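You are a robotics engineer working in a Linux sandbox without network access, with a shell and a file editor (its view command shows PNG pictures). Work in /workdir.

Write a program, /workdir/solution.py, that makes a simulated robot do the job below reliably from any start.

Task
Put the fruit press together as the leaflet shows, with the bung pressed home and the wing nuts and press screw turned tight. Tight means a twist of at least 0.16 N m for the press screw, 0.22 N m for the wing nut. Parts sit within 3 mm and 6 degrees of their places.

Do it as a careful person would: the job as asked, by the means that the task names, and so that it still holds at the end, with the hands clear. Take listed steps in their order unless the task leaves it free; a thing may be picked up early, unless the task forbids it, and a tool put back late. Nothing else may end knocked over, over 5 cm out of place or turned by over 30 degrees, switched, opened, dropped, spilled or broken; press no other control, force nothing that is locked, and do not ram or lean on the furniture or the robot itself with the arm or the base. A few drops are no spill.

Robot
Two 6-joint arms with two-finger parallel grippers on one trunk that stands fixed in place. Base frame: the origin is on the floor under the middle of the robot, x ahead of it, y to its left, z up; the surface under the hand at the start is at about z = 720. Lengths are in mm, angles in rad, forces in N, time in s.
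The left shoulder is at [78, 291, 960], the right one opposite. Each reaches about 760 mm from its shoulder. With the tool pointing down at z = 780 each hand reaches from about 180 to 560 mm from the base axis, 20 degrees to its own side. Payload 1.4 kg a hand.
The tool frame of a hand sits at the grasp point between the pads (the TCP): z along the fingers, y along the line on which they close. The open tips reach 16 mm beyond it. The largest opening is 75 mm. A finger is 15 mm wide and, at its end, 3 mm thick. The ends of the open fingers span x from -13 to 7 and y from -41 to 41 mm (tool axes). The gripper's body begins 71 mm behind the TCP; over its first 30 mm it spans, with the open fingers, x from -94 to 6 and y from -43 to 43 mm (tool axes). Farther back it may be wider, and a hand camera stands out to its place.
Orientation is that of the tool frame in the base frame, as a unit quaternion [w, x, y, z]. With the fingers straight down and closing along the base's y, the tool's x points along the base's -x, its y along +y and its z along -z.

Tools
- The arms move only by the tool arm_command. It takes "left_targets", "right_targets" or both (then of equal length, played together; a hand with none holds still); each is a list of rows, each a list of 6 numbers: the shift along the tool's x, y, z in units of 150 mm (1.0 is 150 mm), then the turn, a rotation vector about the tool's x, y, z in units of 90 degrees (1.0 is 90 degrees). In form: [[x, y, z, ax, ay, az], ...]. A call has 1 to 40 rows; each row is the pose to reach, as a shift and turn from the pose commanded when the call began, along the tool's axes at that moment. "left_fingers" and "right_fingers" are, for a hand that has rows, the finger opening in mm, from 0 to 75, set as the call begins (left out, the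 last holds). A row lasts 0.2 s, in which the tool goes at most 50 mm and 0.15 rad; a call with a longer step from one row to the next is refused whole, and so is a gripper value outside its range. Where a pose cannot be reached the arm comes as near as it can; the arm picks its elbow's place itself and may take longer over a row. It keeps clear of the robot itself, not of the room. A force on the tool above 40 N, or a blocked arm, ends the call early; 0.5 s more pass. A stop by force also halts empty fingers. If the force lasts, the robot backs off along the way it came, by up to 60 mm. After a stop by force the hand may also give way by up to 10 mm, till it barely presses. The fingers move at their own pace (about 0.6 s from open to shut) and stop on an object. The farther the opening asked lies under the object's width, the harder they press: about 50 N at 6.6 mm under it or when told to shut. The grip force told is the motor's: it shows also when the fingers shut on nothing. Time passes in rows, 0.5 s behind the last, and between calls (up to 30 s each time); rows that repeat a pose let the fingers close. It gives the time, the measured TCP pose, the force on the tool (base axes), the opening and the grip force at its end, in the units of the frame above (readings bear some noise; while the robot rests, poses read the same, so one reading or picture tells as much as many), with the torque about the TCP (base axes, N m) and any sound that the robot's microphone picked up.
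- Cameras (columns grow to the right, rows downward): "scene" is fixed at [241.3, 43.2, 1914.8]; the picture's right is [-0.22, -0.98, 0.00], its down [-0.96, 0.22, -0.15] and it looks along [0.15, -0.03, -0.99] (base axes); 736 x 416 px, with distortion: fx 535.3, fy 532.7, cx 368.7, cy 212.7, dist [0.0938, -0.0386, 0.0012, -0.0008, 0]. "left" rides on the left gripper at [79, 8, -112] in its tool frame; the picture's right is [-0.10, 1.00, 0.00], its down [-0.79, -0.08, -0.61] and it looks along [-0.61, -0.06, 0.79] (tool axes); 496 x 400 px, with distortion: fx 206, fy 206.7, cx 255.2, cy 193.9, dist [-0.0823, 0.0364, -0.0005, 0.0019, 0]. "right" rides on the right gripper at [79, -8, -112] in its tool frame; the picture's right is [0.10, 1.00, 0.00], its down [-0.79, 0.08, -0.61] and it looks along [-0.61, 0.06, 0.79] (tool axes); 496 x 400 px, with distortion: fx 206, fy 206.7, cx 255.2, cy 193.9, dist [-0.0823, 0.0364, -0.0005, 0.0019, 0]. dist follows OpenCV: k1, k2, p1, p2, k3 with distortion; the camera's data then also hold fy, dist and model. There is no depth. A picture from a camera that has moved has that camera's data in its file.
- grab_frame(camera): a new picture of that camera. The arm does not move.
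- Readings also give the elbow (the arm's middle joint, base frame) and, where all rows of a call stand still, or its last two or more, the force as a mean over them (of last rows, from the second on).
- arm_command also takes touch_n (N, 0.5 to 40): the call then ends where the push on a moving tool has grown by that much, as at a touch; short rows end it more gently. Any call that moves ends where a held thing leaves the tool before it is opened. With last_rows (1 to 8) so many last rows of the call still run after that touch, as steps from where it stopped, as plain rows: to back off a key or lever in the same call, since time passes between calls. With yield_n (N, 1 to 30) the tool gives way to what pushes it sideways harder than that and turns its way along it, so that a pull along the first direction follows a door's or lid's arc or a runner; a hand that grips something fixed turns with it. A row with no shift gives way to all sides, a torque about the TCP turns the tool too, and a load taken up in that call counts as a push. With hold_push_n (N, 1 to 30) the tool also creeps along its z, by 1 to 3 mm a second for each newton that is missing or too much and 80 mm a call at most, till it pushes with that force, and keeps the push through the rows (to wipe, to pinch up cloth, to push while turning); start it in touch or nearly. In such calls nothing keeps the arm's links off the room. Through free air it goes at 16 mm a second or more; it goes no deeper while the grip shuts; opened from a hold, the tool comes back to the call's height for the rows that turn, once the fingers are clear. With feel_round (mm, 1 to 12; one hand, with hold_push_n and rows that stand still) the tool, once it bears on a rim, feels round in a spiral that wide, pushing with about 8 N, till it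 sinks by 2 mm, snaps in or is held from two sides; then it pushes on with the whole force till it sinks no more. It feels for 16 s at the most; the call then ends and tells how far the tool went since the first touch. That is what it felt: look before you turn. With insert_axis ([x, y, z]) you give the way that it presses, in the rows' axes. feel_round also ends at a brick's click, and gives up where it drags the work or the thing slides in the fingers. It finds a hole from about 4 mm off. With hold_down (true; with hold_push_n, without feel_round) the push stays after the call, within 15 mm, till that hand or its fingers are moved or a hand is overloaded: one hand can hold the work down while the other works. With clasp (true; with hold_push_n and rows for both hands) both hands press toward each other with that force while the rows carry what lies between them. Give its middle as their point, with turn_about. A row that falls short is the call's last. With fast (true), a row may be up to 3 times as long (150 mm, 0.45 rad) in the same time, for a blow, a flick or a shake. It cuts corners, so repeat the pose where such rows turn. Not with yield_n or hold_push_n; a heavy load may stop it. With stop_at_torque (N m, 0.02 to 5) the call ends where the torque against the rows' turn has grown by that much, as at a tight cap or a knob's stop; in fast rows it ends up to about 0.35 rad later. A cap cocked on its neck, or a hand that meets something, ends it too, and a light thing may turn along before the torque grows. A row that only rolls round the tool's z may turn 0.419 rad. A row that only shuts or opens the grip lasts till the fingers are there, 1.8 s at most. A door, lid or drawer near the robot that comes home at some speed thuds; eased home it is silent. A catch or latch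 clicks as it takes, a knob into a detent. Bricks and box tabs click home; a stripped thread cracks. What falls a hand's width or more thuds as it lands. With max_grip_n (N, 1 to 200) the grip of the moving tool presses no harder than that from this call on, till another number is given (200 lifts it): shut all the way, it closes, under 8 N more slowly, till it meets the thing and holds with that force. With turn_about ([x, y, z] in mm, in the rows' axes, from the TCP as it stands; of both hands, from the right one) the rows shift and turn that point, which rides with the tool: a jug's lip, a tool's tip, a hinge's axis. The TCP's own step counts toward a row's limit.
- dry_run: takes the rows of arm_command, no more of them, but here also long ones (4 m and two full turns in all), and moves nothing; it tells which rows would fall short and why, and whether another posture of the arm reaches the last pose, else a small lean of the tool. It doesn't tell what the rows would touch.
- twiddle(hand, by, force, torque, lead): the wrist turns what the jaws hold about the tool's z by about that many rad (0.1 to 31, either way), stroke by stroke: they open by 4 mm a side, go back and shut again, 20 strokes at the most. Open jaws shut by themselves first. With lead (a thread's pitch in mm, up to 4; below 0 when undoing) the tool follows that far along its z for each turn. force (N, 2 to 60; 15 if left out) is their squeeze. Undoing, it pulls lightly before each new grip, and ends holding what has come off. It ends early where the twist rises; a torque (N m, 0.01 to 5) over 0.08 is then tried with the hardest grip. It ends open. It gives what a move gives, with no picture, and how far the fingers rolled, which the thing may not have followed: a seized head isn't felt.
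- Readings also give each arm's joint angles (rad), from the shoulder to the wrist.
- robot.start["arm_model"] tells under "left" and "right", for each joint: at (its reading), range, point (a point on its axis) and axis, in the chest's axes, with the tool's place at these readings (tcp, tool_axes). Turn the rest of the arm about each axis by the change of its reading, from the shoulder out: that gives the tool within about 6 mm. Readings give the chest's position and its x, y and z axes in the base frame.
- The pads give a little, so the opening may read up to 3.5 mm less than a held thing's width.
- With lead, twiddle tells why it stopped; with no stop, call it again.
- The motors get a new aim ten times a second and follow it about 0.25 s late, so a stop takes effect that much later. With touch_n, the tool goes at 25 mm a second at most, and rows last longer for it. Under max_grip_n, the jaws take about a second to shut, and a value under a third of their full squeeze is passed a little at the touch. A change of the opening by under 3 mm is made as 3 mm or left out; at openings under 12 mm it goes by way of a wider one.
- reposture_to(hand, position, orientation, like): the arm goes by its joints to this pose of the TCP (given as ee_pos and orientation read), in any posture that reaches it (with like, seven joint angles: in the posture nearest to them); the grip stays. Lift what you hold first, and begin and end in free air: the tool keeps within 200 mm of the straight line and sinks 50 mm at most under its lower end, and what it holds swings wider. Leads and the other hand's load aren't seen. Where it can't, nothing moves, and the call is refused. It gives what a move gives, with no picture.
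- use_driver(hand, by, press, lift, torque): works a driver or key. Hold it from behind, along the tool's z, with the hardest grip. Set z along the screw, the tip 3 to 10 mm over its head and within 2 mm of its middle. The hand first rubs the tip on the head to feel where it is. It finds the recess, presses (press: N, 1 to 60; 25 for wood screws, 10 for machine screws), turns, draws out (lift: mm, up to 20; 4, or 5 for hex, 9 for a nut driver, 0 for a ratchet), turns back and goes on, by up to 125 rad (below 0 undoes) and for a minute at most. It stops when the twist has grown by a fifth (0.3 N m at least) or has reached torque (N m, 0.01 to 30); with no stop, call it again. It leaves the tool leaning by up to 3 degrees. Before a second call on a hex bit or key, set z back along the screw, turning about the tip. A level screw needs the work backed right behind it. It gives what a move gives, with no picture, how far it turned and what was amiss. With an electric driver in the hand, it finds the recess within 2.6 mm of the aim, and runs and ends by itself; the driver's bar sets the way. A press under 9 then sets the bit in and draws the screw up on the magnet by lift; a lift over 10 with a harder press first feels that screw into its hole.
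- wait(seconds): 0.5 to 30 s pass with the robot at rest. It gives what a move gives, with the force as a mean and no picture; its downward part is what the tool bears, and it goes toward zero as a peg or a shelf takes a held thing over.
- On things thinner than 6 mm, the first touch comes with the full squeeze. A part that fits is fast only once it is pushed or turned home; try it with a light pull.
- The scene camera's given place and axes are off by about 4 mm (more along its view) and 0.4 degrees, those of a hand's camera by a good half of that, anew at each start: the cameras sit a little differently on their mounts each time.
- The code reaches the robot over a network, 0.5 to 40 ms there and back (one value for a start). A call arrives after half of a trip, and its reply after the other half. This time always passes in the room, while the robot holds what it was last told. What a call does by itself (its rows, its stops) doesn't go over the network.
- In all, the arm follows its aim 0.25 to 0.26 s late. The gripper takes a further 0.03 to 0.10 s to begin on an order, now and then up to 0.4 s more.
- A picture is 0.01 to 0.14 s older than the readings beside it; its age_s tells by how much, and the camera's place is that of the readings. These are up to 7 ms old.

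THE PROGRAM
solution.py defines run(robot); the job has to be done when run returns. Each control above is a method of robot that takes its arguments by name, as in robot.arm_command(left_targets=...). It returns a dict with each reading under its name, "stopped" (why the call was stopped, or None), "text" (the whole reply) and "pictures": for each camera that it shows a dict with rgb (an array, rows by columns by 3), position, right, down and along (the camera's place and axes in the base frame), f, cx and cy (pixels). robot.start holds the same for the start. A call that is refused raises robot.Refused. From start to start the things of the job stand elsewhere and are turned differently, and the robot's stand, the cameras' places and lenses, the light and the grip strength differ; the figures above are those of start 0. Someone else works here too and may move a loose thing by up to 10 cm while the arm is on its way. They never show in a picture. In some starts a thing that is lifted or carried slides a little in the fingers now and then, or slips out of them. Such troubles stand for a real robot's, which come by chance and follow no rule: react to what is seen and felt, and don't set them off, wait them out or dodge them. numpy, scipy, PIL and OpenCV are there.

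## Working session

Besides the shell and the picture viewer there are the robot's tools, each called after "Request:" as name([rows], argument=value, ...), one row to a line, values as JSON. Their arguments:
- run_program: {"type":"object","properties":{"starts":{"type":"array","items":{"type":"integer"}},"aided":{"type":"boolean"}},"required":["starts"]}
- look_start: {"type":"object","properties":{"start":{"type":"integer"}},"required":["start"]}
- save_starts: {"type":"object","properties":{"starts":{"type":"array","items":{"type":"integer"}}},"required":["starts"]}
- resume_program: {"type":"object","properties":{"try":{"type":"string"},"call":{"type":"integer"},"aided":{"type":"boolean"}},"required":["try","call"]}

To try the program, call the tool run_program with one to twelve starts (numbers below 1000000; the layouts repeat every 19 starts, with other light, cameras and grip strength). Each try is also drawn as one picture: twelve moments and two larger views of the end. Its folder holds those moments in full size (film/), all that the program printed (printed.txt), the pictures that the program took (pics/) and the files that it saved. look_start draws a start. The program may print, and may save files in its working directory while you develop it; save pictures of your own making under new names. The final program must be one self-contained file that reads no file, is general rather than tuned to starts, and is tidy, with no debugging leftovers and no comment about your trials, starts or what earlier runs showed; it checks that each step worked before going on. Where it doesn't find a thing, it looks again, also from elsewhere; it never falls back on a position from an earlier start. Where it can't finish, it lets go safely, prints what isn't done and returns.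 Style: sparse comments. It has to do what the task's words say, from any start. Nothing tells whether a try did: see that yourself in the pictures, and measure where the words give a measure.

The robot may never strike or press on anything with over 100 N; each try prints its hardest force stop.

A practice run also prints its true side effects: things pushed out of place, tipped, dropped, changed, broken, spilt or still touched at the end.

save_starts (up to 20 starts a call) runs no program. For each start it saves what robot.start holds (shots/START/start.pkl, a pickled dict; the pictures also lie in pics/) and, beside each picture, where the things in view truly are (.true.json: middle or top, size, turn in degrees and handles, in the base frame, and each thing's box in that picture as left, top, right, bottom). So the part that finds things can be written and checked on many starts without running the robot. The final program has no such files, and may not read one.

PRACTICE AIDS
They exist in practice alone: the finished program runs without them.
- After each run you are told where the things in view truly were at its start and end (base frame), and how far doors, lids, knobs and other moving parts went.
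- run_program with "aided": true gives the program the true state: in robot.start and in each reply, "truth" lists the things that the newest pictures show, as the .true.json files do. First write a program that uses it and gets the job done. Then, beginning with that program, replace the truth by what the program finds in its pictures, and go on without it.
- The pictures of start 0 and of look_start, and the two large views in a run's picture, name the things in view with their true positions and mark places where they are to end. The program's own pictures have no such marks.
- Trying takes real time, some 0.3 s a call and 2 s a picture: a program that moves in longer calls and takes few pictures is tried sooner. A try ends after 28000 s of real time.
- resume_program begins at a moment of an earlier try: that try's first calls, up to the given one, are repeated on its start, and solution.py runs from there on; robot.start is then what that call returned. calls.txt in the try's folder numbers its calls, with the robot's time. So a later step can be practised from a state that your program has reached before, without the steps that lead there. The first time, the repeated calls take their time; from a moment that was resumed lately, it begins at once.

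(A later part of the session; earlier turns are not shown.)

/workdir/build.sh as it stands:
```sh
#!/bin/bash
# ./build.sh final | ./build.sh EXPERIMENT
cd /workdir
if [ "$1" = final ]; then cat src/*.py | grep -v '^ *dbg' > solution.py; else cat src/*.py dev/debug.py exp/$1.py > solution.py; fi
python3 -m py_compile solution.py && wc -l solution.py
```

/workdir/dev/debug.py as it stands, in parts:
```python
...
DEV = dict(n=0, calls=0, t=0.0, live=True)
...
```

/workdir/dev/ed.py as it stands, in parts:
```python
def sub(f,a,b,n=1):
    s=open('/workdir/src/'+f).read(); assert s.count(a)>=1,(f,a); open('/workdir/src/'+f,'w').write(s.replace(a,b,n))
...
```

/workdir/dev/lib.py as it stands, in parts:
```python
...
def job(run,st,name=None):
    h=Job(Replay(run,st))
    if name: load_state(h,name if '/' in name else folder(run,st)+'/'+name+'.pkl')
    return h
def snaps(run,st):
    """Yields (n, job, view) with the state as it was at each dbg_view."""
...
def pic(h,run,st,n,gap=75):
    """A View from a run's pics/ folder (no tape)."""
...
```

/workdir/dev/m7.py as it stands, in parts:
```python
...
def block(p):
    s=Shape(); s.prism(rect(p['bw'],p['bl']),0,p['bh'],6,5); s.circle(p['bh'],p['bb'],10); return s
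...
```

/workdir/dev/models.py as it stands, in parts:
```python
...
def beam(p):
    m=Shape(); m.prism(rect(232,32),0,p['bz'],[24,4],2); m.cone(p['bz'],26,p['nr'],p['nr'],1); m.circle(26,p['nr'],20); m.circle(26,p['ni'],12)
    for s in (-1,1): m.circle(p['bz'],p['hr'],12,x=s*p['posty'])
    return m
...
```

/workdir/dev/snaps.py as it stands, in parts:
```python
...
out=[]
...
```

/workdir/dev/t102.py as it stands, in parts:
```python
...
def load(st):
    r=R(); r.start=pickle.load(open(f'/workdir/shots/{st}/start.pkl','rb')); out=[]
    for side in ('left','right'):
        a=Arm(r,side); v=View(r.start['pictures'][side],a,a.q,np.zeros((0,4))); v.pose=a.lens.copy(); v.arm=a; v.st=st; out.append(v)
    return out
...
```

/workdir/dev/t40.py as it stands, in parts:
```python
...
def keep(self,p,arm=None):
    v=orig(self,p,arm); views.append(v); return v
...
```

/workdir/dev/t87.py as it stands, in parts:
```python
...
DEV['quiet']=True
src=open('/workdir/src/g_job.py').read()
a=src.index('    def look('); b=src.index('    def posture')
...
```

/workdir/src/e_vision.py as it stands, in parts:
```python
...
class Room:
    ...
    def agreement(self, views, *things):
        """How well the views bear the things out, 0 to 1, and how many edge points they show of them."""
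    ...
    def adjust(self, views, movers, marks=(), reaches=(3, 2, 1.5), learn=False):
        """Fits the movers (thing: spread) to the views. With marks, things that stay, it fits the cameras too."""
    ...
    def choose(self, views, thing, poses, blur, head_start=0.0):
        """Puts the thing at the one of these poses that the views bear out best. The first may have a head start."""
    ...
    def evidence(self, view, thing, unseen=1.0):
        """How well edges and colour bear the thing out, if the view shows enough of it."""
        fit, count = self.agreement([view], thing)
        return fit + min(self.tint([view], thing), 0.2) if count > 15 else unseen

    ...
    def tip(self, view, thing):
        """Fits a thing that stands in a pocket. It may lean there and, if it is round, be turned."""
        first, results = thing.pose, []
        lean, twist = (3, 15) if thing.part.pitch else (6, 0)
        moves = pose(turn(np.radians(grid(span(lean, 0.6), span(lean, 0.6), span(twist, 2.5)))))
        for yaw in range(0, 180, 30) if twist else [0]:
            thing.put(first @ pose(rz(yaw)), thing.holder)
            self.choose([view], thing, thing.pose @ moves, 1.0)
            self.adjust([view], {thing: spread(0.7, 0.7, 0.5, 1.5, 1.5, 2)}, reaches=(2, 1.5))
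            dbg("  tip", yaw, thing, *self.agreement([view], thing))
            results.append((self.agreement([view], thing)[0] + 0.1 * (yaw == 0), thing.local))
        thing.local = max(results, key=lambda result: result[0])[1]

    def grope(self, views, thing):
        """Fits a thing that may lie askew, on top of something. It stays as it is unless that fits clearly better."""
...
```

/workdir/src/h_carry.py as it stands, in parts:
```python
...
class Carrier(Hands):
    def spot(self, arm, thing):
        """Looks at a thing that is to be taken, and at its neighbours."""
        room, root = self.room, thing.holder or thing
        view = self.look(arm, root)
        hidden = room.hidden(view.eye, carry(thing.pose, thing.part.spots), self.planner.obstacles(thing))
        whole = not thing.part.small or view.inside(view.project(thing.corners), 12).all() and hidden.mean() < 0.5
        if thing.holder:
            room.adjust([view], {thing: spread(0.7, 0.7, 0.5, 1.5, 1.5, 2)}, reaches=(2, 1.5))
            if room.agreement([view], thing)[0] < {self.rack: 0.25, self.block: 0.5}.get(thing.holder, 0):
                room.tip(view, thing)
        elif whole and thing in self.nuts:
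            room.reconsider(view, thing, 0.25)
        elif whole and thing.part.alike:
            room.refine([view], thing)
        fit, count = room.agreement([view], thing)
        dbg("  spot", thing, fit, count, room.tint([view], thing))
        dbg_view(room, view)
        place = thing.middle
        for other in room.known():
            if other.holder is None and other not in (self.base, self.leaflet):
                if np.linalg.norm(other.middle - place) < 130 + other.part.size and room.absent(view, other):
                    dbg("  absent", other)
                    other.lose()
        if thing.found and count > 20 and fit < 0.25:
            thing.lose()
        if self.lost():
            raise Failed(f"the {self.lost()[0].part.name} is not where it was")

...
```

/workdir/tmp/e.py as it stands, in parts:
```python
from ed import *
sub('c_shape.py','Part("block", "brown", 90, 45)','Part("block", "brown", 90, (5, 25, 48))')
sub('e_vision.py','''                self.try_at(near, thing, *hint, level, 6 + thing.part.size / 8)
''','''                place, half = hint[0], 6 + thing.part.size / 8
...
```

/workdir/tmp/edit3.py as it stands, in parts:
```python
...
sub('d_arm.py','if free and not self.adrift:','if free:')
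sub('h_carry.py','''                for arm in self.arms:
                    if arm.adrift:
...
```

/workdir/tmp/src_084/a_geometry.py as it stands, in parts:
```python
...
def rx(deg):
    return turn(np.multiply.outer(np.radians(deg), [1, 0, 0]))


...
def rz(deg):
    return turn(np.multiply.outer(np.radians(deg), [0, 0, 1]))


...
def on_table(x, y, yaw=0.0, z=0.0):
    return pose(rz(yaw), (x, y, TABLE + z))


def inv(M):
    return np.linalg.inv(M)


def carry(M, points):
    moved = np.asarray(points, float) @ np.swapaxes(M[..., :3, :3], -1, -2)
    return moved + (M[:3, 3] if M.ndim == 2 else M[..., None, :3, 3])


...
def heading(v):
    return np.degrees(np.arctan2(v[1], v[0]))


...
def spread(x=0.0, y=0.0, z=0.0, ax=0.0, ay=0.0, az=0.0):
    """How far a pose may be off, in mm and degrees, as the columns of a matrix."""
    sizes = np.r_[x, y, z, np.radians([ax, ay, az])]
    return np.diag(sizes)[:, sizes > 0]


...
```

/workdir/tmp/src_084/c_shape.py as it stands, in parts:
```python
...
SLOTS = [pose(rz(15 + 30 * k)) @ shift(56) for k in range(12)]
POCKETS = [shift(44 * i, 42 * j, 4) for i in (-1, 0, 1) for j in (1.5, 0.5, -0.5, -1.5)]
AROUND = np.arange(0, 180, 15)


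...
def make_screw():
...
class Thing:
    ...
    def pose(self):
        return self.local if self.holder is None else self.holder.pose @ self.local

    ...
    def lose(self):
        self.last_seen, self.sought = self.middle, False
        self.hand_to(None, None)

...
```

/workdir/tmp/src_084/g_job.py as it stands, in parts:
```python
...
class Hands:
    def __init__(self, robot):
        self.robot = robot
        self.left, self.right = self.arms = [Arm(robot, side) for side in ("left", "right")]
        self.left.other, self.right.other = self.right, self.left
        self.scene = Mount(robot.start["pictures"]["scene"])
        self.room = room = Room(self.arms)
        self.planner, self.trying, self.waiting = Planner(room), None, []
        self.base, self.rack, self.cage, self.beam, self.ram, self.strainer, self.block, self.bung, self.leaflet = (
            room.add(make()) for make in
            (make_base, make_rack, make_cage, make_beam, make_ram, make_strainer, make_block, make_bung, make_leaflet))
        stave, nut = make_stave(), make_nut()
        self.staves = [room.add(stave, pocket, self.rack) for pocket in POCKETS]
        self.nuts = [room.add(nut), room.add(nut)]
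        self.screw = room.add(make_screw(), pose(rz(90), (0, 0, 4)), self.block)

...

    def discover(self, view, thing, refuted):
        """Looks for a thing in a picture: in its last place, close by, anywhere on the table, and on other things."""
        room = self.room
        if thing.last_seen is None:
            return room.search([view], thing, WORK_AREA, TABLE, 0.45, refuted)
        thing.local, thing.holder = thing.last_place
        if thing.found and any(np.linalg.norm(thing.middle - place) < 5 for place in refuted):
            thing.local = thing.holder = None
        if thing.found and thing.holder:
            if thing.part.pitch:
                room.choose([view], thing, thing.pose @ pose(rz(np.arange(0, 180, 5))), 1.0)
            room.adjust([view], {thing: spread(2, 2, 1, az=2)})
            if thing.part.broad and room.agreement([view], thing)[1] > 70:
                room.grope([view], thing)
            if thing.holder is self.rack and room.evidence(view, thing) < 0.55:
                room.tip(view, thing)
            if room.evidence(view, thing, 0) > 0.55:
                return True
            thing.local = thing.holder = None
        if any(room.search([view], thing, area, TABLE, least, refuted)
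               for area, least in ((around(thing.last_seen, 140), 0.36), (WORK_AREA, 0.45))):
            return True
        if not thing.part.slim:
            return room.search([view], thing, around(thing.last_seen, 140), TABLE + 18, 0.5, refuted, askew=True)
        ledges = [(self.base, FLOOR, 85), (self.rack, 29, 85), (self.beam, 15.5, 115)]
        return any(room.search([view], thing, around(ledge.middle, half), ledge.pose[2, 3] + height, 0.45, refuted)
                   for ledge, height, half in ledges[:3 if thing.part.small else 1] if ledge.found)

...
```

View /workdir/tmp/a.png

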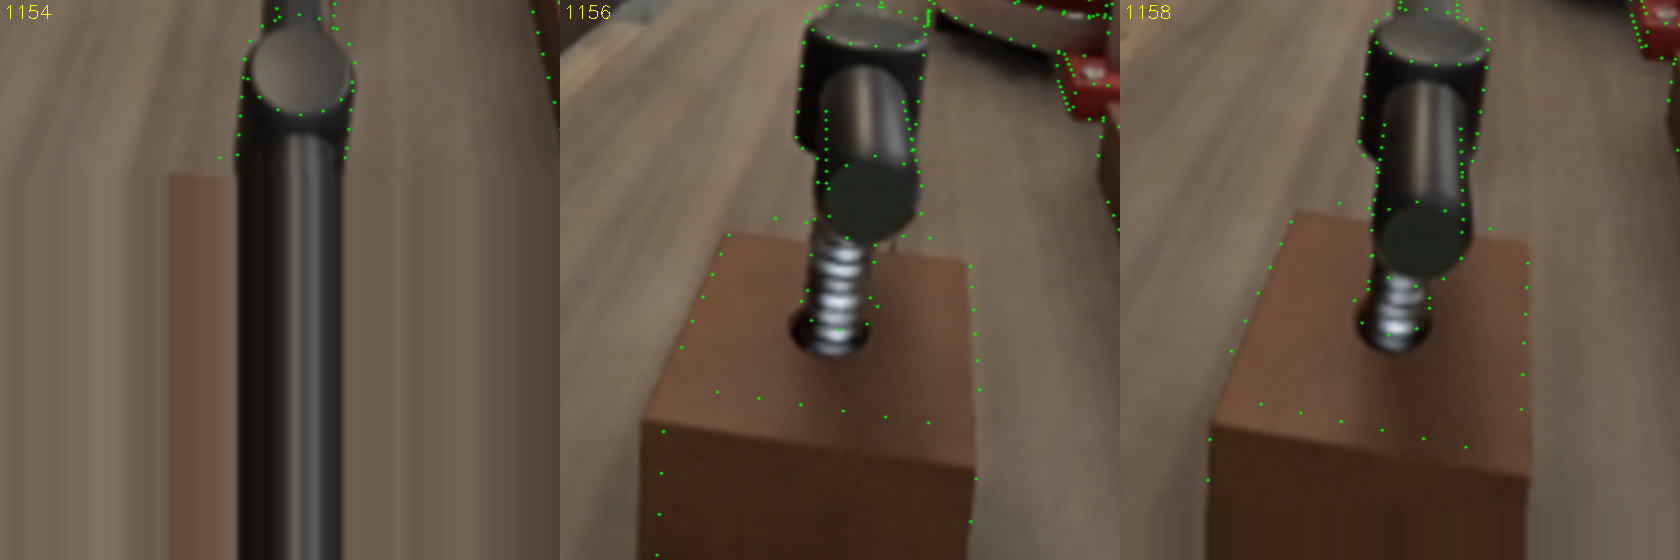

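```bash
cd /workdir
PYTHONPATH=dev python3 - <<'E'
from ed import sub
sub('e_vision.py','''        first, results = thing.pose, []
        lean, twist''','''        first, results = thing.pose, [(self.agreement([view], thing)[0] + 0.06, thing.local)]
        lean, twist''')
sub('e_vision.py','''[0] + 0.1 * (yaw == 0), thing.local))''','''[0] - 0.06 * (yaw > 0), thing.local))''')
sub('h_carry.py','self.block: 0.5}','self.block: 0.45}')
sub('g_job.py','''        thing.local, thing.holder = thing.last_place
        if thing.found and any(np.linalg.norm(thing.middle - place) < 5 for place in refuted):
            thing.local = thing.holder = None
        if thing.found and thing.holder:
            if thing.part.pitch:
                room.choose([view], thing, thing.pose @ pose(rz(np.arange(0, 180, 5))), 1.0)
            room.adjust([view], {thing: spread(2, 2, 1, az=2)})
            if thing.part.broad and room.agreement([view], thing)[1] > 70:
                room.grope([view], thing)
            if thing.holder is self.rack and room.evidence(view, thing) < 0.55:
                room.tip(view, thing)
            if room.evidence(view, thing, 0) > 0.55:
                return True
            thing.local = thing.holder = None
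''','''        strayed = thing is self.screw and thing.last_place[1] is not self.block
        for thing.local, thing.holder in [(IN_BLOCK, self.block)] * strayed + [thing.last_place]:
            if thing.found and any(np.linalg.norm(thing.middle - place) < 5 for place in refuted):
                thing.local = thing.holder = None
            if thing.found and thing.holder:
                if self.seated(view, thing):
                    return True
                thing.local = thing.holder = None
''')
sub('g_job.py','''    def discover(self, view''','''    def seated(self, view, thing):
        """Fits a thing in its seat on another, and tells whether the view bears it out there."""
        room = self.room
        if thing.part.pitch:
            room.choose([view], thing, thing.pose @ pose(rz(np.arange(0, 180, 5))), 1.0)
        room.adjust([view], {thing: spread(2, 2, 1, az=2)})
        if thing.part.broad and room.agreement([view], thing)[1] > 70:
            room.grope([view], thing)
        if thing.holder in (self.rack, self.block) and room.evidence(view, thing) < 0.55:
            room.tip(view, thing)
        return room.evidence(view, thing, 0) > 0.55

    def discover(self, view''')
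sub('g_job.py','''        if thing.holder:
            return self.room.evidence(view, thing) > 0.4
''','''        if thing.holder is self.block:
            self.room.tip(view, thing)
        if thing.holder:
            return self.room.evidence(view, thing) > 0.4
''')
sub('g_job.py','''make_screw(), pose(rz(90), (0, 0, 4)), self.block)''','''make_screw(), IN_BLOCK, self.block)''')
sub('c_shape.py','''for j in (1.5, 0.5, -0.5, -1.5)]
''','''for j in (1.5, 0.5, -0.5, -1.5)]
IN_BLOCK = pose(rz(90), (0, 0, 4))
''')
E
cat > dev/t139.py <<'E'
from lib import *
run,st=int(sys.argv[1]),int(sys.argv[2]); rng=np.random.default_rng(st)
for n,h,v in snaps(run,st):
    s=h.screw; room=h.room
    if s.holder is h.block and h.beam.holder is h.base and all(x.holder is h.base for x in h.nuts) and np.linalg.norm(v.eye-s.middle)<260:
        DEV['log']=io.StringIO(); keep=s.local; f0=room.agreement([v],s); out=[]
        for yaw in (0,8,40,85):
            s.local=keep@pose(rz(yaw)); f1=room.agreement([v],s)[0]; room.tip(v,s)
            d=carry(s.local,[0,0,92])-carry(keep,[0,0,92]); a=(heading((inv(keep)@s.local)[:3,0])+90)%180-90
            out.append('%d: %.2f>%.2f d%.1f a%.0f'%(yaw,f1,room.agreement([v],s)[0],np.linalg.norm(d),a))
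        s.local=keep; print(st,n,f0[1],' | '.join(out))
E
cd dev; nproc; ls ../runs | grep -E '^06[5-9]' | tr '\n' ' '; ls ../tmp/v6*pkl ../tmp/v5*pkl 2>/dev/null | tr '\n' ' '
```

```text
2
065_start39 065_start40 065_start41 065_start42 065_start43 065_start44 066_start45 066_start46 066_start47 066_start48 066_start49 066_start50 067_start51 067_start52 067_start53 067_start54 067_start55 067_start56 068_start56 068_start57 068_start58 068_start59 068_start60 068_start61 069_start62 069_start63 069_start64 069_start65 069_start66 069_start67 ../tmp/v58_31.pkl ../tmp/v58_32.pkl ../tmp/v58_33.pkl ../tmp/v58_34.pkl ../tmp/v58_35.pkl ../tmp/v58_38.pkl ../tmp/v6.pkl ../tmp/v66_50.pkl ../tmp/v69_62.pkl ../tmp/v69_63.pkl ../tmp/v69_64.pkl ../tmp/v69_65.pkl ../tmp/v69_66.pkl 
```

```bash
cd /workdir/dev; for a in "69 62" "69 63" "69 64" "69 65" "69 66" "66 50"; do echo $a; done | xargs -P2 -L1 timeout 120 python3 t139.py 2>&1 | tail -40
cat >> t138.py <<'E'
h=job(69,64,'s20'); room=h.room; a=h.right; a.errors,a.doubt,h.block.local,ps=pickle.load(open('../tmp/p102.pkl','rb')); DEV['log']=io.StringIO()
for n,P in ps[2:]:
    v=pic(h,85,102,n,36); v.pose=P; s=h.screw; s.local,s.holder=on_table(400,-300)@pose(rx(86)),None; s.lose()
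    print(n,h.discover(v,s,[]),s.found and fmt(s),s.holder is h.block)
E
timeout 200 python3 t138.py 2>&1 | tail -10
```

```text
62 215 72 0: 0.61>0.61 d0.0 a0 | 8: 0.25>0.60 d1.1 a0 | 40: 0.19>0.60 d0.8 a0 | 85: 0.17>0.60 d1.1 a0
63 164 0 0: 0.00>0.00 d0.0 a0 | 8: 0.00>0.00 d0.0 a8 | 40: 0.00>0.00 d0.0 a40 | 85: 0.00>0.00 d0.0 a85
63 165 0 0: 0.00>0.00 d0.0 a0 | 8: 0.00>0.00 d0.0 a8 | 40: 0.00>0.00 d0.0 a40 | 85: 0.00>0.00 d0.0 a85
63 173 0 0: 0.00>0.00 d0.0 a0 | 8: 0.00>0.00 d0.0 a8 | 40: 0.00>0.00 d0.0 a40 | 85: 0.00>0.00 d0.0 a85
63 174 0 0: 0.00>0.00 d0.0 a0 | 8: 0.00>0.00 d0.0 a8 | 40: 0.00>0.00 d0.0 a40 | 85: 0.00>0.00 d0.0 a85
63 175 0 0: 0.00>0.00 d0.0 a0 | 8: 0.00>0.00 d0.0 a8 | 40: 0.00>0.00 d0.0 a40 | 85: 0.00>0.00 d0.0 a85
63 184 0 0: 0.00>0.00 d0.0 a0 | 8: 0.00>0.00 d0.0 a8 | 40: 0.00>0.00 d0.0 a40 | 85: 0.00>0.00 d0.0 a85
63 186 64 0: 0.75>0.75 d0.0 a0 | 8: 0.40>0.75 d0.0 a0 | 40: 0.30>0.76 d0.0 a-0 | 85: 0.25>0.76 d0.0 a-0
63 187 72 0: 0.51>0.51 d0.0 a0 | 8: 0.25>0.54 d2.0 a0 | 40: 0.22>0.56 d1.9 a0 | 85: 0.25>0.57 d2.0 a0
65 208 31 0: 0.73>0.73 d0.0 a0 | 8: 0.27>0.74 d1.2 a-0 | 40: 0.23>0.74 d1.2 a-0 | 85: 0.21>0.74 d1.2 a-0
65 209 67 0: 0.51>0.51 d0.0 a0 | 8: 0.28>0.51 d0.1 a0 | 40: 0.28>0.53 d0.0 a0 | 85: 0.27>0.53 d0.0 a0
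66 219 56 0: 0.71>0.71 d0.0 a0 | 8: 0.54>0.72 d0.1 a0 | 40: 0.32>0.72 d0.1 a0 | 85: 0.24>0.72 d0.1 a0
66 220 69 0: 0.56>0.56 d0.0 a0 | 8: 0.33>0.56 d1.3 a-0 | 40: 0.28>0.52 d1.2 a-0 | 85: 0.32>0.54 d1.3 a-0
64 151 0 0: 0.00>0.00 d0.0 a0 | 8: 0.00>0.00 d0.0 a8 | 40: 0.00>0.00 d0.0 a40 | 85: 0.00>0.00 d0.0 a85
64 152 0 0: 0.00>0.00 d0.0 a0 | 8: 0.00>0.00 d0.0 a8 | 40: 0.00>0.00 d0.0 a40 | 85: 0.00>0.00 d0.0 a85
64 153 0 0: 0.00>0.00 d0.0 a0 | 8: 0.00>0.00 d0.0 a8 | 40: 0.00>0.00 d0.0 a40 | 85: 0.00>0.00 d0.0 a85
64 154 0 0: 0.00>0.00 d0.0 a0 | 8: 0.00>0.00 d0.0 a8 | 40: 0.00>0.00 d0.0 a40 | 85: 0.00>0.00 d0.0 a85
64 155 0 0: 0.00>0.00 d0.0 a0 | 8: 0.00>0.00 d0.0 a8 | 40: 0.00>0.00 d0.0 a40 | 85: 0.00>0.00 d0.0 a85
64 156 0 0: 0.00>0.00 d0.0 a0 | 8: 0.00>0.00 d0.0 a8 | 40: 0.00>0.00 d0.0 a40 | 85: 0.00>0.00 d0.0 a85
64 157 0 0: 0.00>0.00 d0.0 a0 | 8: 0.00>0.00 d0.0 a8 | 40: 0.00>0.00 d0.0 a40 | 85: 0.00>0.00 d0.0 a85
64 158 0 0: 0.00>0.00 d0.0 a0 | 8: 0.00>0.00 d0.0 a8 | 40: 0.00>0.00 d0.0 a40 | 85: 0.00>0.00 d0.0 a85
64 159 0 0: 0.00>0.00 d0.0 a0 | 8: 0.00>0.00 d0.0 a8 | 40: 0.00>0.00 d0.0 a40 | 85: 0.00>0.00 d0.0 a85
64 160 0 0: 0.00>0.00 d0.0 a0 | 8: 0.00>0.00 d0.0 a8 | 40: 0.00>0.00 d0.0 a40 | 85: 0.00>0.00 d0.0 a85
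64 161 0 0: 0.00>0.00 d0.0 a0 | 8: 0.00>0.00 d0.0 a8 | 40: 0.00>0.00 d0.0 a40 | 85: 0.00>0.00 d0.0 a85
64 162 0 0: 0.00>0.00 d0.0 a0 | 8: 0.00>0.00 d0.0 a8 | 40: 0.00>0.00 d0.0 a40 | 85: 0.00>0.00 d0.0 a85
64 163 0 0: 0.00>0.00 d0.0 a0 | 8: 0.00>0.00 d0.0 a8 | 40: 0.00>0.00 d0.0 a40 | 85: 0.00>0.00 d0.0 a85
64 164 0 0: 0.00>0.00 d0.0 a0 | 8: 0.00>0.00 d0.0 a8 | 40: 0.00>0.00 d0.0 a40 | 85: 0.00>0.00 d0.0 a85
64 165 0 0: 0.00>0.00 d0.0 a0 | 8: 0.00>0.00 d0.0 a8 | 40: 0.00>0.00 d0.0 a40 | 85: 0.00>0.00 d0.0 a85
64 166 0 0: 0.00>0.00 d0.0 a0 | 8: 0.00>0.00 d0.0 a8 | 40: 0.00>0.00 d0.0 a40 | 85: 0.00>0.00 d0.0 a85
64 167 0 0: 0.00>0.00 d0.0 a0 | 8: 0.00>0.00 d0.0 a8 | 40: 0.00>0.00 d0.0 a40 | 85: 0.00>0.00 d0.0 a85
64 168 0 0: 0.00>0.00 d0.0 a0 | 8: 0.00>0.00 d0.0 a8 | 40: 0.00>0.00 d0.0 a40 | 85: 0.00>0.00 d0.0 a85
64 169 0 0: 0.00>0.00 d0.0 a0 | 8: 0.00>0.00 d0.0 a8 | 40: 0.00>0.00 d0.0 a40 | 85: 0.00>0.00 d0.0 a85
64 170 0 0: 0.00>0.00 d0.0 a0 | 8: 0.00>0.00 d0.0 a8 | 40: 0.00>0.00 d0.0 a40 | 85: 0.00>0.00 d0.0 a85
64 171 0 0: 0.00>0.00 d0.0 a0 | 8: 0.00>0.00 d0.0 a8 | 40: 0.00>0.00 d0.0 a40 | 85: 0.00>0.00 d0.0 a85
64 172 0 0: 0.00>0.00 d0.0 a0 | 8: 0.00>0.00 d0.0 a8 | 40: 0.00>0.00 d0.0 a40 | 85: 0.00>0.00 d0.0 a85
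64 173 0 0: 0.00>0.00 d0.0 a0 | 8: 0.00>0.00 d0.0 a8 | 40: 0.00>0.00 d0.0 a40 | 85: 0.00>0.00 d0.0 a85
64 174 0 0: 0.00>0.00 d0.0 a0 | 8: 0.00>0.00 d0.0 a8 | 40: 0.00>0.00 d0.0 a40 | 85: 0.00>0.00 d0.0 a85
64 175 0 0: 0.00>0.00 d0.0 a0 | 8: 0.00>0.00 d0.0 a8 | 40: 0.00>0.00 d0.0 a40 | 85: 0.00>0.00 d0.0 a85
64 177 54 0: 0.65>0.72 d1.4 a0 | 8: 0.31>0.72 d1.3 a0 | 40: 0.24>0.72 d1.3 a0 | 85: 0.20>0.72 d1.5 a0
64 178 68 0: 0.46>0.46 d0.0 a0 | 8: 0.35>0.46 d1.0 a-1 | 40: 0.21>0.47 d0.8 a-0 | 85: 0.21>0.46 d1.0 a0
1154 True press screw[390.6 -268.5 723.5 yaw 97.0 slant 0.0] True
1156 True press screw[389.8 -268.4 723.1 yaw 96.8 slant 0.0] True
1158 True press screw[390.0 -268.9 723.5 yaw 96.6 slant 0.0] True
1160 True press screw[390.5 -268.4 723.5 yaw 94.4 slant 2.7] True
1166 True press screw[389.7 -268.6 723.2 yaw 96.0 slant 3.0] True
1168 True press screw[390.8 -268.5 723.2 yaw -90.0 slant 3.3] True
1170 True press screw[389.8 -268.8 723.1 yaw 100.4 slant 0.0] True
1174 True press screw[389.9 -268.3 723.3 yaw 91.9 slant 0.0] True
1176 True press screw[390.7 -267.9 723.3 yaw -81.8 slant 3.3] True
1178 False False False
```

```bash
cd /workdir; grep -h "^.*plan wing nut" runs/069*/log.txt | cut -c1-200 | head -40; grep -h SURVEY -A30 runs/069_start62/log.txt | head -30 | cut -c1-900
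```

```text
565/122 943 plan wing nut 6.43 carries 1 right tilts (hd -3 tilt 15) (hd -0 tilt 15) width 11 to [400.0 300.1 724.9 yaw 180.0 slant 36.0]
590/127 992 plan wing nut 3.99 carries 1 right tilts (hd 38 tilt 40) (hd -53 tilt 40) width 37.69 to [361.0 -190.3 728.4 yaw -174.3 slant 90.1]
612/131 1030 plan wing nut 5.36 carries 1 left tilts (hd -24 tilt 25) (hd -0 tilt 25) width 11 to [500.0 380.1 724.9 yaw 180.0 slant 36.0]
696/149 1184 plan wing nut 2.19 carries 1 left tilts (hd 83 tilt 30) (hd -75 tilt 30) width 40 to [494.0 110.0 896.3 yaw -164.9 slant 0.0]
952/178 1570 plan wing nut 5.14 carries 2 left tilts (hd -80 tilt -15) (hd -80 tilt -15) width 40 to [400.0 300.1 720.0 yaw 9.8 slant 0.0]
970/181 1600 plan wing nut 2.23 carries 1 left tilts (hd -80 tilt 45) (hd -75 tilt 45) width 40 to [494.5 -90.0 896.3 yaw 15.1 slant 0.0]
555/118 933 plan wing nut 4.14 carries 1 left tilts (hd 0 tilt 25) (hd 90 tilt -35) width 40 to [340.0 219.6 724.2 yaw 0.0 slant 30.0]
576/123 972 plan wing nut 4.35 carries 1 right tilts (hd 94 tilt 35) (hd 135 tilt -25) width 40 to [320.0 -220.4 724.2 yaw 45.0 slant 30.0]
623/133 1051 plan wing nut 2.18 carries 1 left tilts (hd 90 tilt -30) (hd 90 tilt -30) width 40 to [494.3 109.3 897.3 yaw 0.0 slant 0.0]
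817/155 1384 plan wing nut 2.19 carries 1 right tilts (hd -45 tilt 30) (hd 75 tilt 30) width 40 to [494.3 -90.7 897.3 yaw 165.0 slant 0.0]
499/100 853 plan wing nut 3.45 carries 1 left tilts (hd -39 tilt 35) (hd 90 tilt -35) width 40 to [400.0 309.8 722.9 yaw 0.0 slant 20.0]
522/105 894 plan wing nut 4.57 carries 1 left tilts (hd -97 tilt -0) (hd 45 tilt 0) width 11 to [380.0 429.8 724.9 yaw 45.0 slant 36.0]
568/115 972 plan wing nut 2.19 carries 1 left tilts (hd -85 tilt 30) (hd -75 tilt 30) width 40 to [494.6 161.2 897.3 yaw 14.9 slant 0.0]
789/144 1319 plan wing nut 2.21 carries 1 left tilts (hd -46 tilt 45) (hd -90 tilt 45) width 40 to [494.4 -38.8 897.3 yaw -0.1 slant 0.0]
602/127 1019 plan wing nut 4.27 carries 1 left tilts (hd -173 tilt -5) (hd -45 tilt 55) width 40 to [360.0 459.9 724.2 yaw 45.0 slant 30.0]
627/133 1065 plan wing nut 3.16 carries 1 right tilts (hd 67 tilt 50) (hd 135 tilt -20) width 40 to [340.0 -100.1 722.9 yaw 45.0 slant 20.0]
630/134 1072 plan wing nut 5.77 carries 2 right tilts (hd 62 tilt 50) (hd 60 tilt 50) width 11 to [349.1 -105.4 728.4 yaw -120.0 slant 90.0]
641/136 1088 plan wing nut 6.49 carries 2 right tilts (hd 63 tilt 55) (hd 60 tilt 55) width 11 to [349.1 -105.4 728.4 yaw -120.0 slant 90.0]
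647/139 1100 plan wing nut 4.86 carries 1 right tilts (hd 82 tilt 40) (hd 82 tilt 40) width 38.82 to [345.9 -91.5 728.4 yaw -34.5 slant 90.0]
653/141 1115 plan wing nut 3.93 carries 1 right tilts (hd -22 tilt 20) (hd 23 tilt 20) width 22.72 to [343.3 -110.1 728.4 yaw -161.5 slant 90.0]
655/142 1122 plan wing nut 4.92 carries 1 right tilts (hd 82 tilt 40) (hd 82 tilt 40) width 38.95 to [345.8 -91.4 728.4 yaw -33.8 slant 90.0]
660/144 1136 plan wing nut 4.05 carries 1 right tilts (hd 105 tilt 40) (hd -30 tilt 40) width 26.63 to [334.1 -106.4 733.5 yaw 137.1 slant 124.9]
666/147 1146 plan wing nut 4.24 carries 1 right tilts (hd -38 tilt 15) (hd 52 tilt 15) width 22.65 to [331.3 -94.3 728.4 yaw 56.3 slant 90.1]
689/151 1188 plan wing nut 4.47 carries 1 right tilts (hd 140 tilt 25) (hd 135 tilt -35) width 40 to [340.0 -100.1 724.2 yaw 45.0 slant 30.0]
732/160 1252 plan wing nut 2.18 carries 1 left tilts (hd 140 tilt -30) (hd 105 tilt -30) width 40 to [494.5 210.1 897.3 yaw 14.9 slant 0.0]
901/178 1550 plan wing nut 2.19 carries 1 left tilts (hd -102 tilt 35) (hd -75 tilt 35) width 40 to [494.2 10.1 897.3 yaw 14.9 slant 0.0]
524/116 898 plan wing nut 4.57 carries 1 right tilts (hd 90 tilt 40) (hd 90 tilt 40) width 32.37 to [348.1 156.8 728.4 yaw -50.4 slant 90.1]
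529/118 911 plan wing nut 3.96 carries 1 right tilts (hd -0 tilt 15) (hd 135 tilt 15) width 32.86 to [319.8 119.6 728.4 yaw 178.9 slant 90.0]
531/119 917 plan wing nut 4.51 carries 1 right tilts (hd 90 tilt 40) (hd 90 tilt 40) width 32.02 to [348.4 156.4 728.4 yaw -53.3 slant 90.0]
536/121 930 plan wing nut 6.56 carries 1 right tilts (hd -98 tilt -15) (hd -45 tilt -15) width 11 to [400.0 290.1 724.9 yaw 135.0 slant 36.0]
538/122 937 plan wing nut 4.57 carries 1 right tilts (hd 90 tilt 40) (hd 90 tilt 40) width 32.17 to [348.3 156.5 728.4 yaw -52.1 slant 90.0]
543/124 953 plan wing nut 2.45 carries 1 right tilts (hd 7 tilt 15) (hd 7 tilt 15) width 25.37 to [339.9 121.5 733.5 yaw 179.3 slant 125.0]
545/125 958 plan wing nut 4.55 carries 1 right tilts (hd 90 tilt 40) (hd 90 tilt 40) width 31.91 to [348.5 156.3 728.4 yaw -54.1 slant 90.2]
550/127 970 plan wing nut 3.31 carries 1 right tilts (hd 0 tilt 15) (hd 90 tilt 15) width 28.00 to [328.1 152.9 733.5 yaw -71.1 slant 125.0]
553/128 980 plan wing nut 4.55 carries 1 right tilts (hd 90 tilt 40) (hd 90 tilt 40) width 31.90 to [348.5 156.3 728.4 yaw -54.1 slant 90.0]
573/132 1026 plan wing nut 3.10 carries 1 left tilts (hd -148 tilt -20) (hd -90 tilt 50) width 40 to [340.0 130.1 722.9 yaw 0.0 slant 20.0]
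594/135 1059 plan wing nut 2.13 carries 1 left tilts (hd -90 tilt 42) (hd -101 tilt -20) width 16.30 to [402.0 300.3 728.3 yaw -11.1 slant 82.7]
604/137 1077 plan wing nut 5.38 carries 1 right tilts (hd 16 tilt 25) (hd 135 tilt 25) width 11 to [360.0 150.1 724.9 yaw 135.0 slant 36.0]
650/147 1162 plan wing nut 2.18 carries 1 left tilts (hd 51 tilt 35) (hd -90 tilt 35) width 40 to [493.4 59.6 897.4 yaw 0.3 slant 0.0]
907/188 1562 plan wing nut 2.25 carries 1 left tilts (hd 11 tilt 45) (hd -60 tilt 45) width 40 to [494.3 -140.4 897.4 yaw 30.3 slant 0.0]
25/11 42 SURVEY base[494.2 10.0 719.3 yaw 0.1 slant 0.0] rack[539.7 -245.3 720.5 yaw 0.1 slant 0.0] basket cage[545.5 211.4 720.1 yaw 110.8 slant 0.0] cross beam[381.0 50.8 720.9 yaw 68.0 slant 0.0] press ram[371.5 241.5 719.9 yaw 0.1 slant 0.0] strainer disc[428.5 417.5 720.2 yaw -5.0 slant 0.0] block[389.5 -321.0 719.4 yaw -0.0 slant 0.0] bung[321.5 -123.6 729.4 yaw 116.5 slant 90.0] leaflet[720.4 84.3 720.0 yaw 7.7 slant 0.0] wing nut[539.1 -106.9 728.2 yaw 177.1 slant 90.0] wing nut[650.3 -34.2 728.4 yaw -84.3 slant 90.1] press screw[389.5 -321.0 723.4 yaw 90.0 slant 0.0]
  left [-5.97 -6.42 -0.22 -0.02 -0.81 -0.09  0.07  0.1  -1.17  1.82 -3.64 -0.32  1.19 -1.06 -0.14  0.03  0.05]
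  right [10.12 -6.49 -2.31  0.02 -0.8  -0.18  0.19  0.06  2.27 -1.46  4.2   0.41 -1.22  5.61 -0.12  0.09  0.11]
25/11 42 plan bung 6.15 carries 2 right tilts (hd 27 tilt 0) (hd -60 tilt -0) width 18 to [327.9 -193.6 729.0 yaw 120.0 slant 90.0]
27/12 75   camera [-0.38 -0.15 -0.38] [-0.02  0.04 -0.01] 54.91 50.93 bung[321.0 -123.2 729.4 yaw 116.4 slant 90.0]
27/12 75   alike [53.4  53.04 31.36 30.79]
27/12 75   spot bung[321.1 -123.1 729.4 yaw 116.6 slant 90.0] 0.66 55 0.95
29/13 78   camera [0.03 0.09 0.15] [-0.01  0.02  0.  ] 31.90 35.63 bung[322.3 -122.5 729.4 yaw 116.7 slant 90.0]
29/13 78   alike [37.95 39.77 24.87 25.76]
29/13 78   spot bung[323.0 -122.0 729.2 yaw 117.0 slant 90.0] 0.59 52 0.65
33/13 83   at grasp [-0.31 -0.04  0.3 ]
34/13 84   on table [-0.46  0.1   4.77] 4.50
36/13 86   gap 16.10 18 [-0.74  0.77  4.23]
39/14 92     guess [-0.03  0.2   0.13 -0.02  0.23 -0.05] 0.34 23
39/14 92     guess [-0.03  0.2   0.13 -0.02  0.23 -0.05] 0.34 23
39/14 92   in hand [-0.03  0.2   0.13 -0.02  0.23 -0.05] 0.34 0.34 23
40/14 96   weigh bung -0.06 short [ 0.05  0.02  0.11 -0.29 -0.03 -0.19] sag [-0.03  0.01 -0.1   0.09 -0.12 -0.04]
40/14 96   settled [ 0.02  0.28 -0.35]
46/14 105 plan bung 3.65 carries 1 right tilts (hd 120 tilt -25) (hd 0 tilt 65) width 18 to [417.8 9.8 738.1 yaw 0.1 slant 0.0]
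48/15 111   camera [-1.17  0.53 -0.59] [-0.05  0.12  0.09] 102.45 127.77 bung[320.0 -198.9 729.0 yaw 121.6 slant 90.0]
48/15 111   alike [54.16 53.92 31.11 31.27]
48/15 111   spot bung[319.9 -199.0 729.0 yaw -148.6 slant 90.0] 0.66 58 0.95
50/16 114   camera [-2.24 -0.62  0.11] [-0.05  0.17  0.08] 73.40 51.29 bung[318.9 -199.2 729.0 yaw -149.4 slant 90.0]
50/16 114   alike [54.82 54.78 28.65 27.49]
50/16 114   spot bung[318.8 -199.2 728.9 yaw -149.5 slant 90.0] 0.69 57 0.92
54/16 119   at grasp [ 0.26 -0.02  0.01]
55/16 120   on table [-0.12 -1.13  1.08] 1.53
57/16 122   gap 15.90 18 [-0.5  -0.95  0.27]
59/16 130   weigh bung 0.04 short [-0.01  0.02 -0.33  0.07  0.15  0.31] sag [ 0.   -0.04  0.05  0.03 -0.03 -0.07]
60/17 130   camera [-1.29 -0.75 -0.6 ] [-0.14  0.06  0.05] 109.05 110.59 {}
```

View /workdir/start0/pics/000_scene.png

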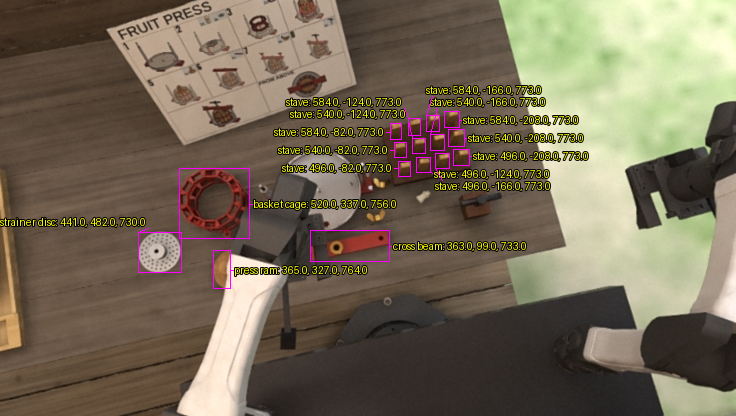

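```bash
cd /workdir; ./build.sh final; python3 dev/lint.py; cp solution.py tmp/final_086.py; cp -r src tmp/src_086; diff tmp/final_084.py solution.py
```

```text
2793 solution.py
unused upright_hand ['arm']
unused camera ['q']
unused follow ['aim']
once: ['run']
attrs never read: []
consts unused: []
longest lines: [125, 124, 124, 124, 123, 123, 122, 122, 122, 122, 121, 121, 121, 120, 120, 120, 120, 120, 120, 120]
comments: ['# Angles for each N m of load: the friction that it adds, and by how much the motors overbear it.', '# Brightness, red to green and green to blue, as logarithms against the table: middle and spread.', '# A nut that has rolled onto one wing is gripped as if it lay level.', '# Where on the pads a part is taken (tool x and z), and what that costs.', "# Tool place, heading and tilt of the left hand's first looks; the right hand's are their mirror image.", '# A fallen stave that no hand gets at waits till the rack is out of the way.']
369a370
> IN_BLOCK = pose(rz(90), (0, 0, 4))
1293,1296c1294,1303
<         """Fits a thing that stands in a pocket, and may lean there."""
<         leans = turn(np.radians(grid(span(6, 0.6), span(6, 0.6), [0])))
<         self.choose([view], thing, thing.pose @ pose(leans), 1.0)
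<         self.adjust([view], {thing: spread(0.7, 0.7, 0.5, 1.5, 1.5, 2)}, reaches=(2, 1.5))
---
>         """Fits a thing that stands in a pocket. It may lean there and, if it is round, be turned."""
>         first, results = thing.pose, [(self.agreement([view], thing)[0] + 0.06, thing.local)]
>         lean, twist = (3, 15) if thing.part.pitch else (6, 0)
>         moves = pose(turn(np.radians(grid(span(lean, 0.6), span(lean, 0.6), span(twist, 2.5)))))
>         for yaw in range(0, 180, 30) if twist else [0]:
>             thing.put(first @ pose(rz(yaw)), thing.holder)
>             self.choose([view], thing, thing.pose @ moves, 1.0)
>             self.adjust([view], {thing: spread(0.7, 0.7, 0.5, 1.5, 1.5, 2)}, reaches=(2, 1.5))
>             results.append((self.agreement([view], thing)[0] - 0.06 * (yaw > 0), thing.local))
>         thing.local = max(results, key=lambda result: result[0])[1]
1746c1753
<         self.screw = room.add(make_screw(), pose(rz(90), (0, 0, 4)), self.block)
---
>         self.screw = room.add(make_screw(), IN_BLOCK, self.block)
1961a1969,1980
>     def seated(self, view, thing):
>         """Fits a thing in its seat on another, and tells whether the view bears it out there."""
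>         room = self.room
>         if thing.part.pitch:
>             room.choose([view], thing, thing.pose @ pose(rz(np.arange(0, 180, 5))), 1.0)
>         room.adjust([view], {thing: spread(2, 2, 1, az=2)})
>         if thing.part.broad and room.agreement([view], thing)[1] > 70:
>             room.grope([view], thing)
>         if thing.holder in (self.rack, self.block) and room.evidence(view, thing) < 0.55:
>             room.tip(view, thing)
>         return room.evidence(view, thing, 0) > 0.55
> 
1967,1980c1986,1993
<         thing.local, thing.holder = thing.last_place
<         if thing.found and any(np.linalg.norm(thing.middle - place) < 5 for place in refuted):
<             thing.local = thing.holder = None
<         if thing.found and thing.holder:
<             if thing.part.pitch:
<                 room.choose([view], thing, thing.pose @ pose(rz(np.arange(0, 180, 5))), 1.0)
<             room.adjust([view], {thing: spread(2, 2, 1, az=2)})
<             if thing.part.broad and room.agreement([view], thing)[1] > 70:
<                 room.grope([view], thing)
<             if thing.holder is self.rack and room.evidence(view, thing) < 0.55:
<                 room.tip(view, thing)
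<             if room.evidence(view, thing, 0) > 0.55:
<                 return True
<             thing.local = thing.holder = None
---
>         strayed = thing is self.screw and thing.last_place[1] is not self.block
>         for thing.local, thing.holder in [(IN_BLOCK, self.block)] * strayed + [thing.last_place]:
>             if thing.found and any(np.linalg.norm(thing.middle - place) < 5 for place in refuted):
>                 thing.local = thing.holder = None
>             if thing.found and thing.holder:
>                 if self.seated(view, thing):
>                     return True
>                 thing.local = thing.holder = None
1995a2009,2010
>         if thing.holder is self.block:
>             self.room.tip(view, thing)
2045c2060
<             if thing.holder is self.rack and room.agreement([view], thing)[0] < 0.25:
---
>             if room.agreement([view], thing)[0] < {self.rack: 0.25, self.block: 0.45}.get(thing.holder, 0):
```

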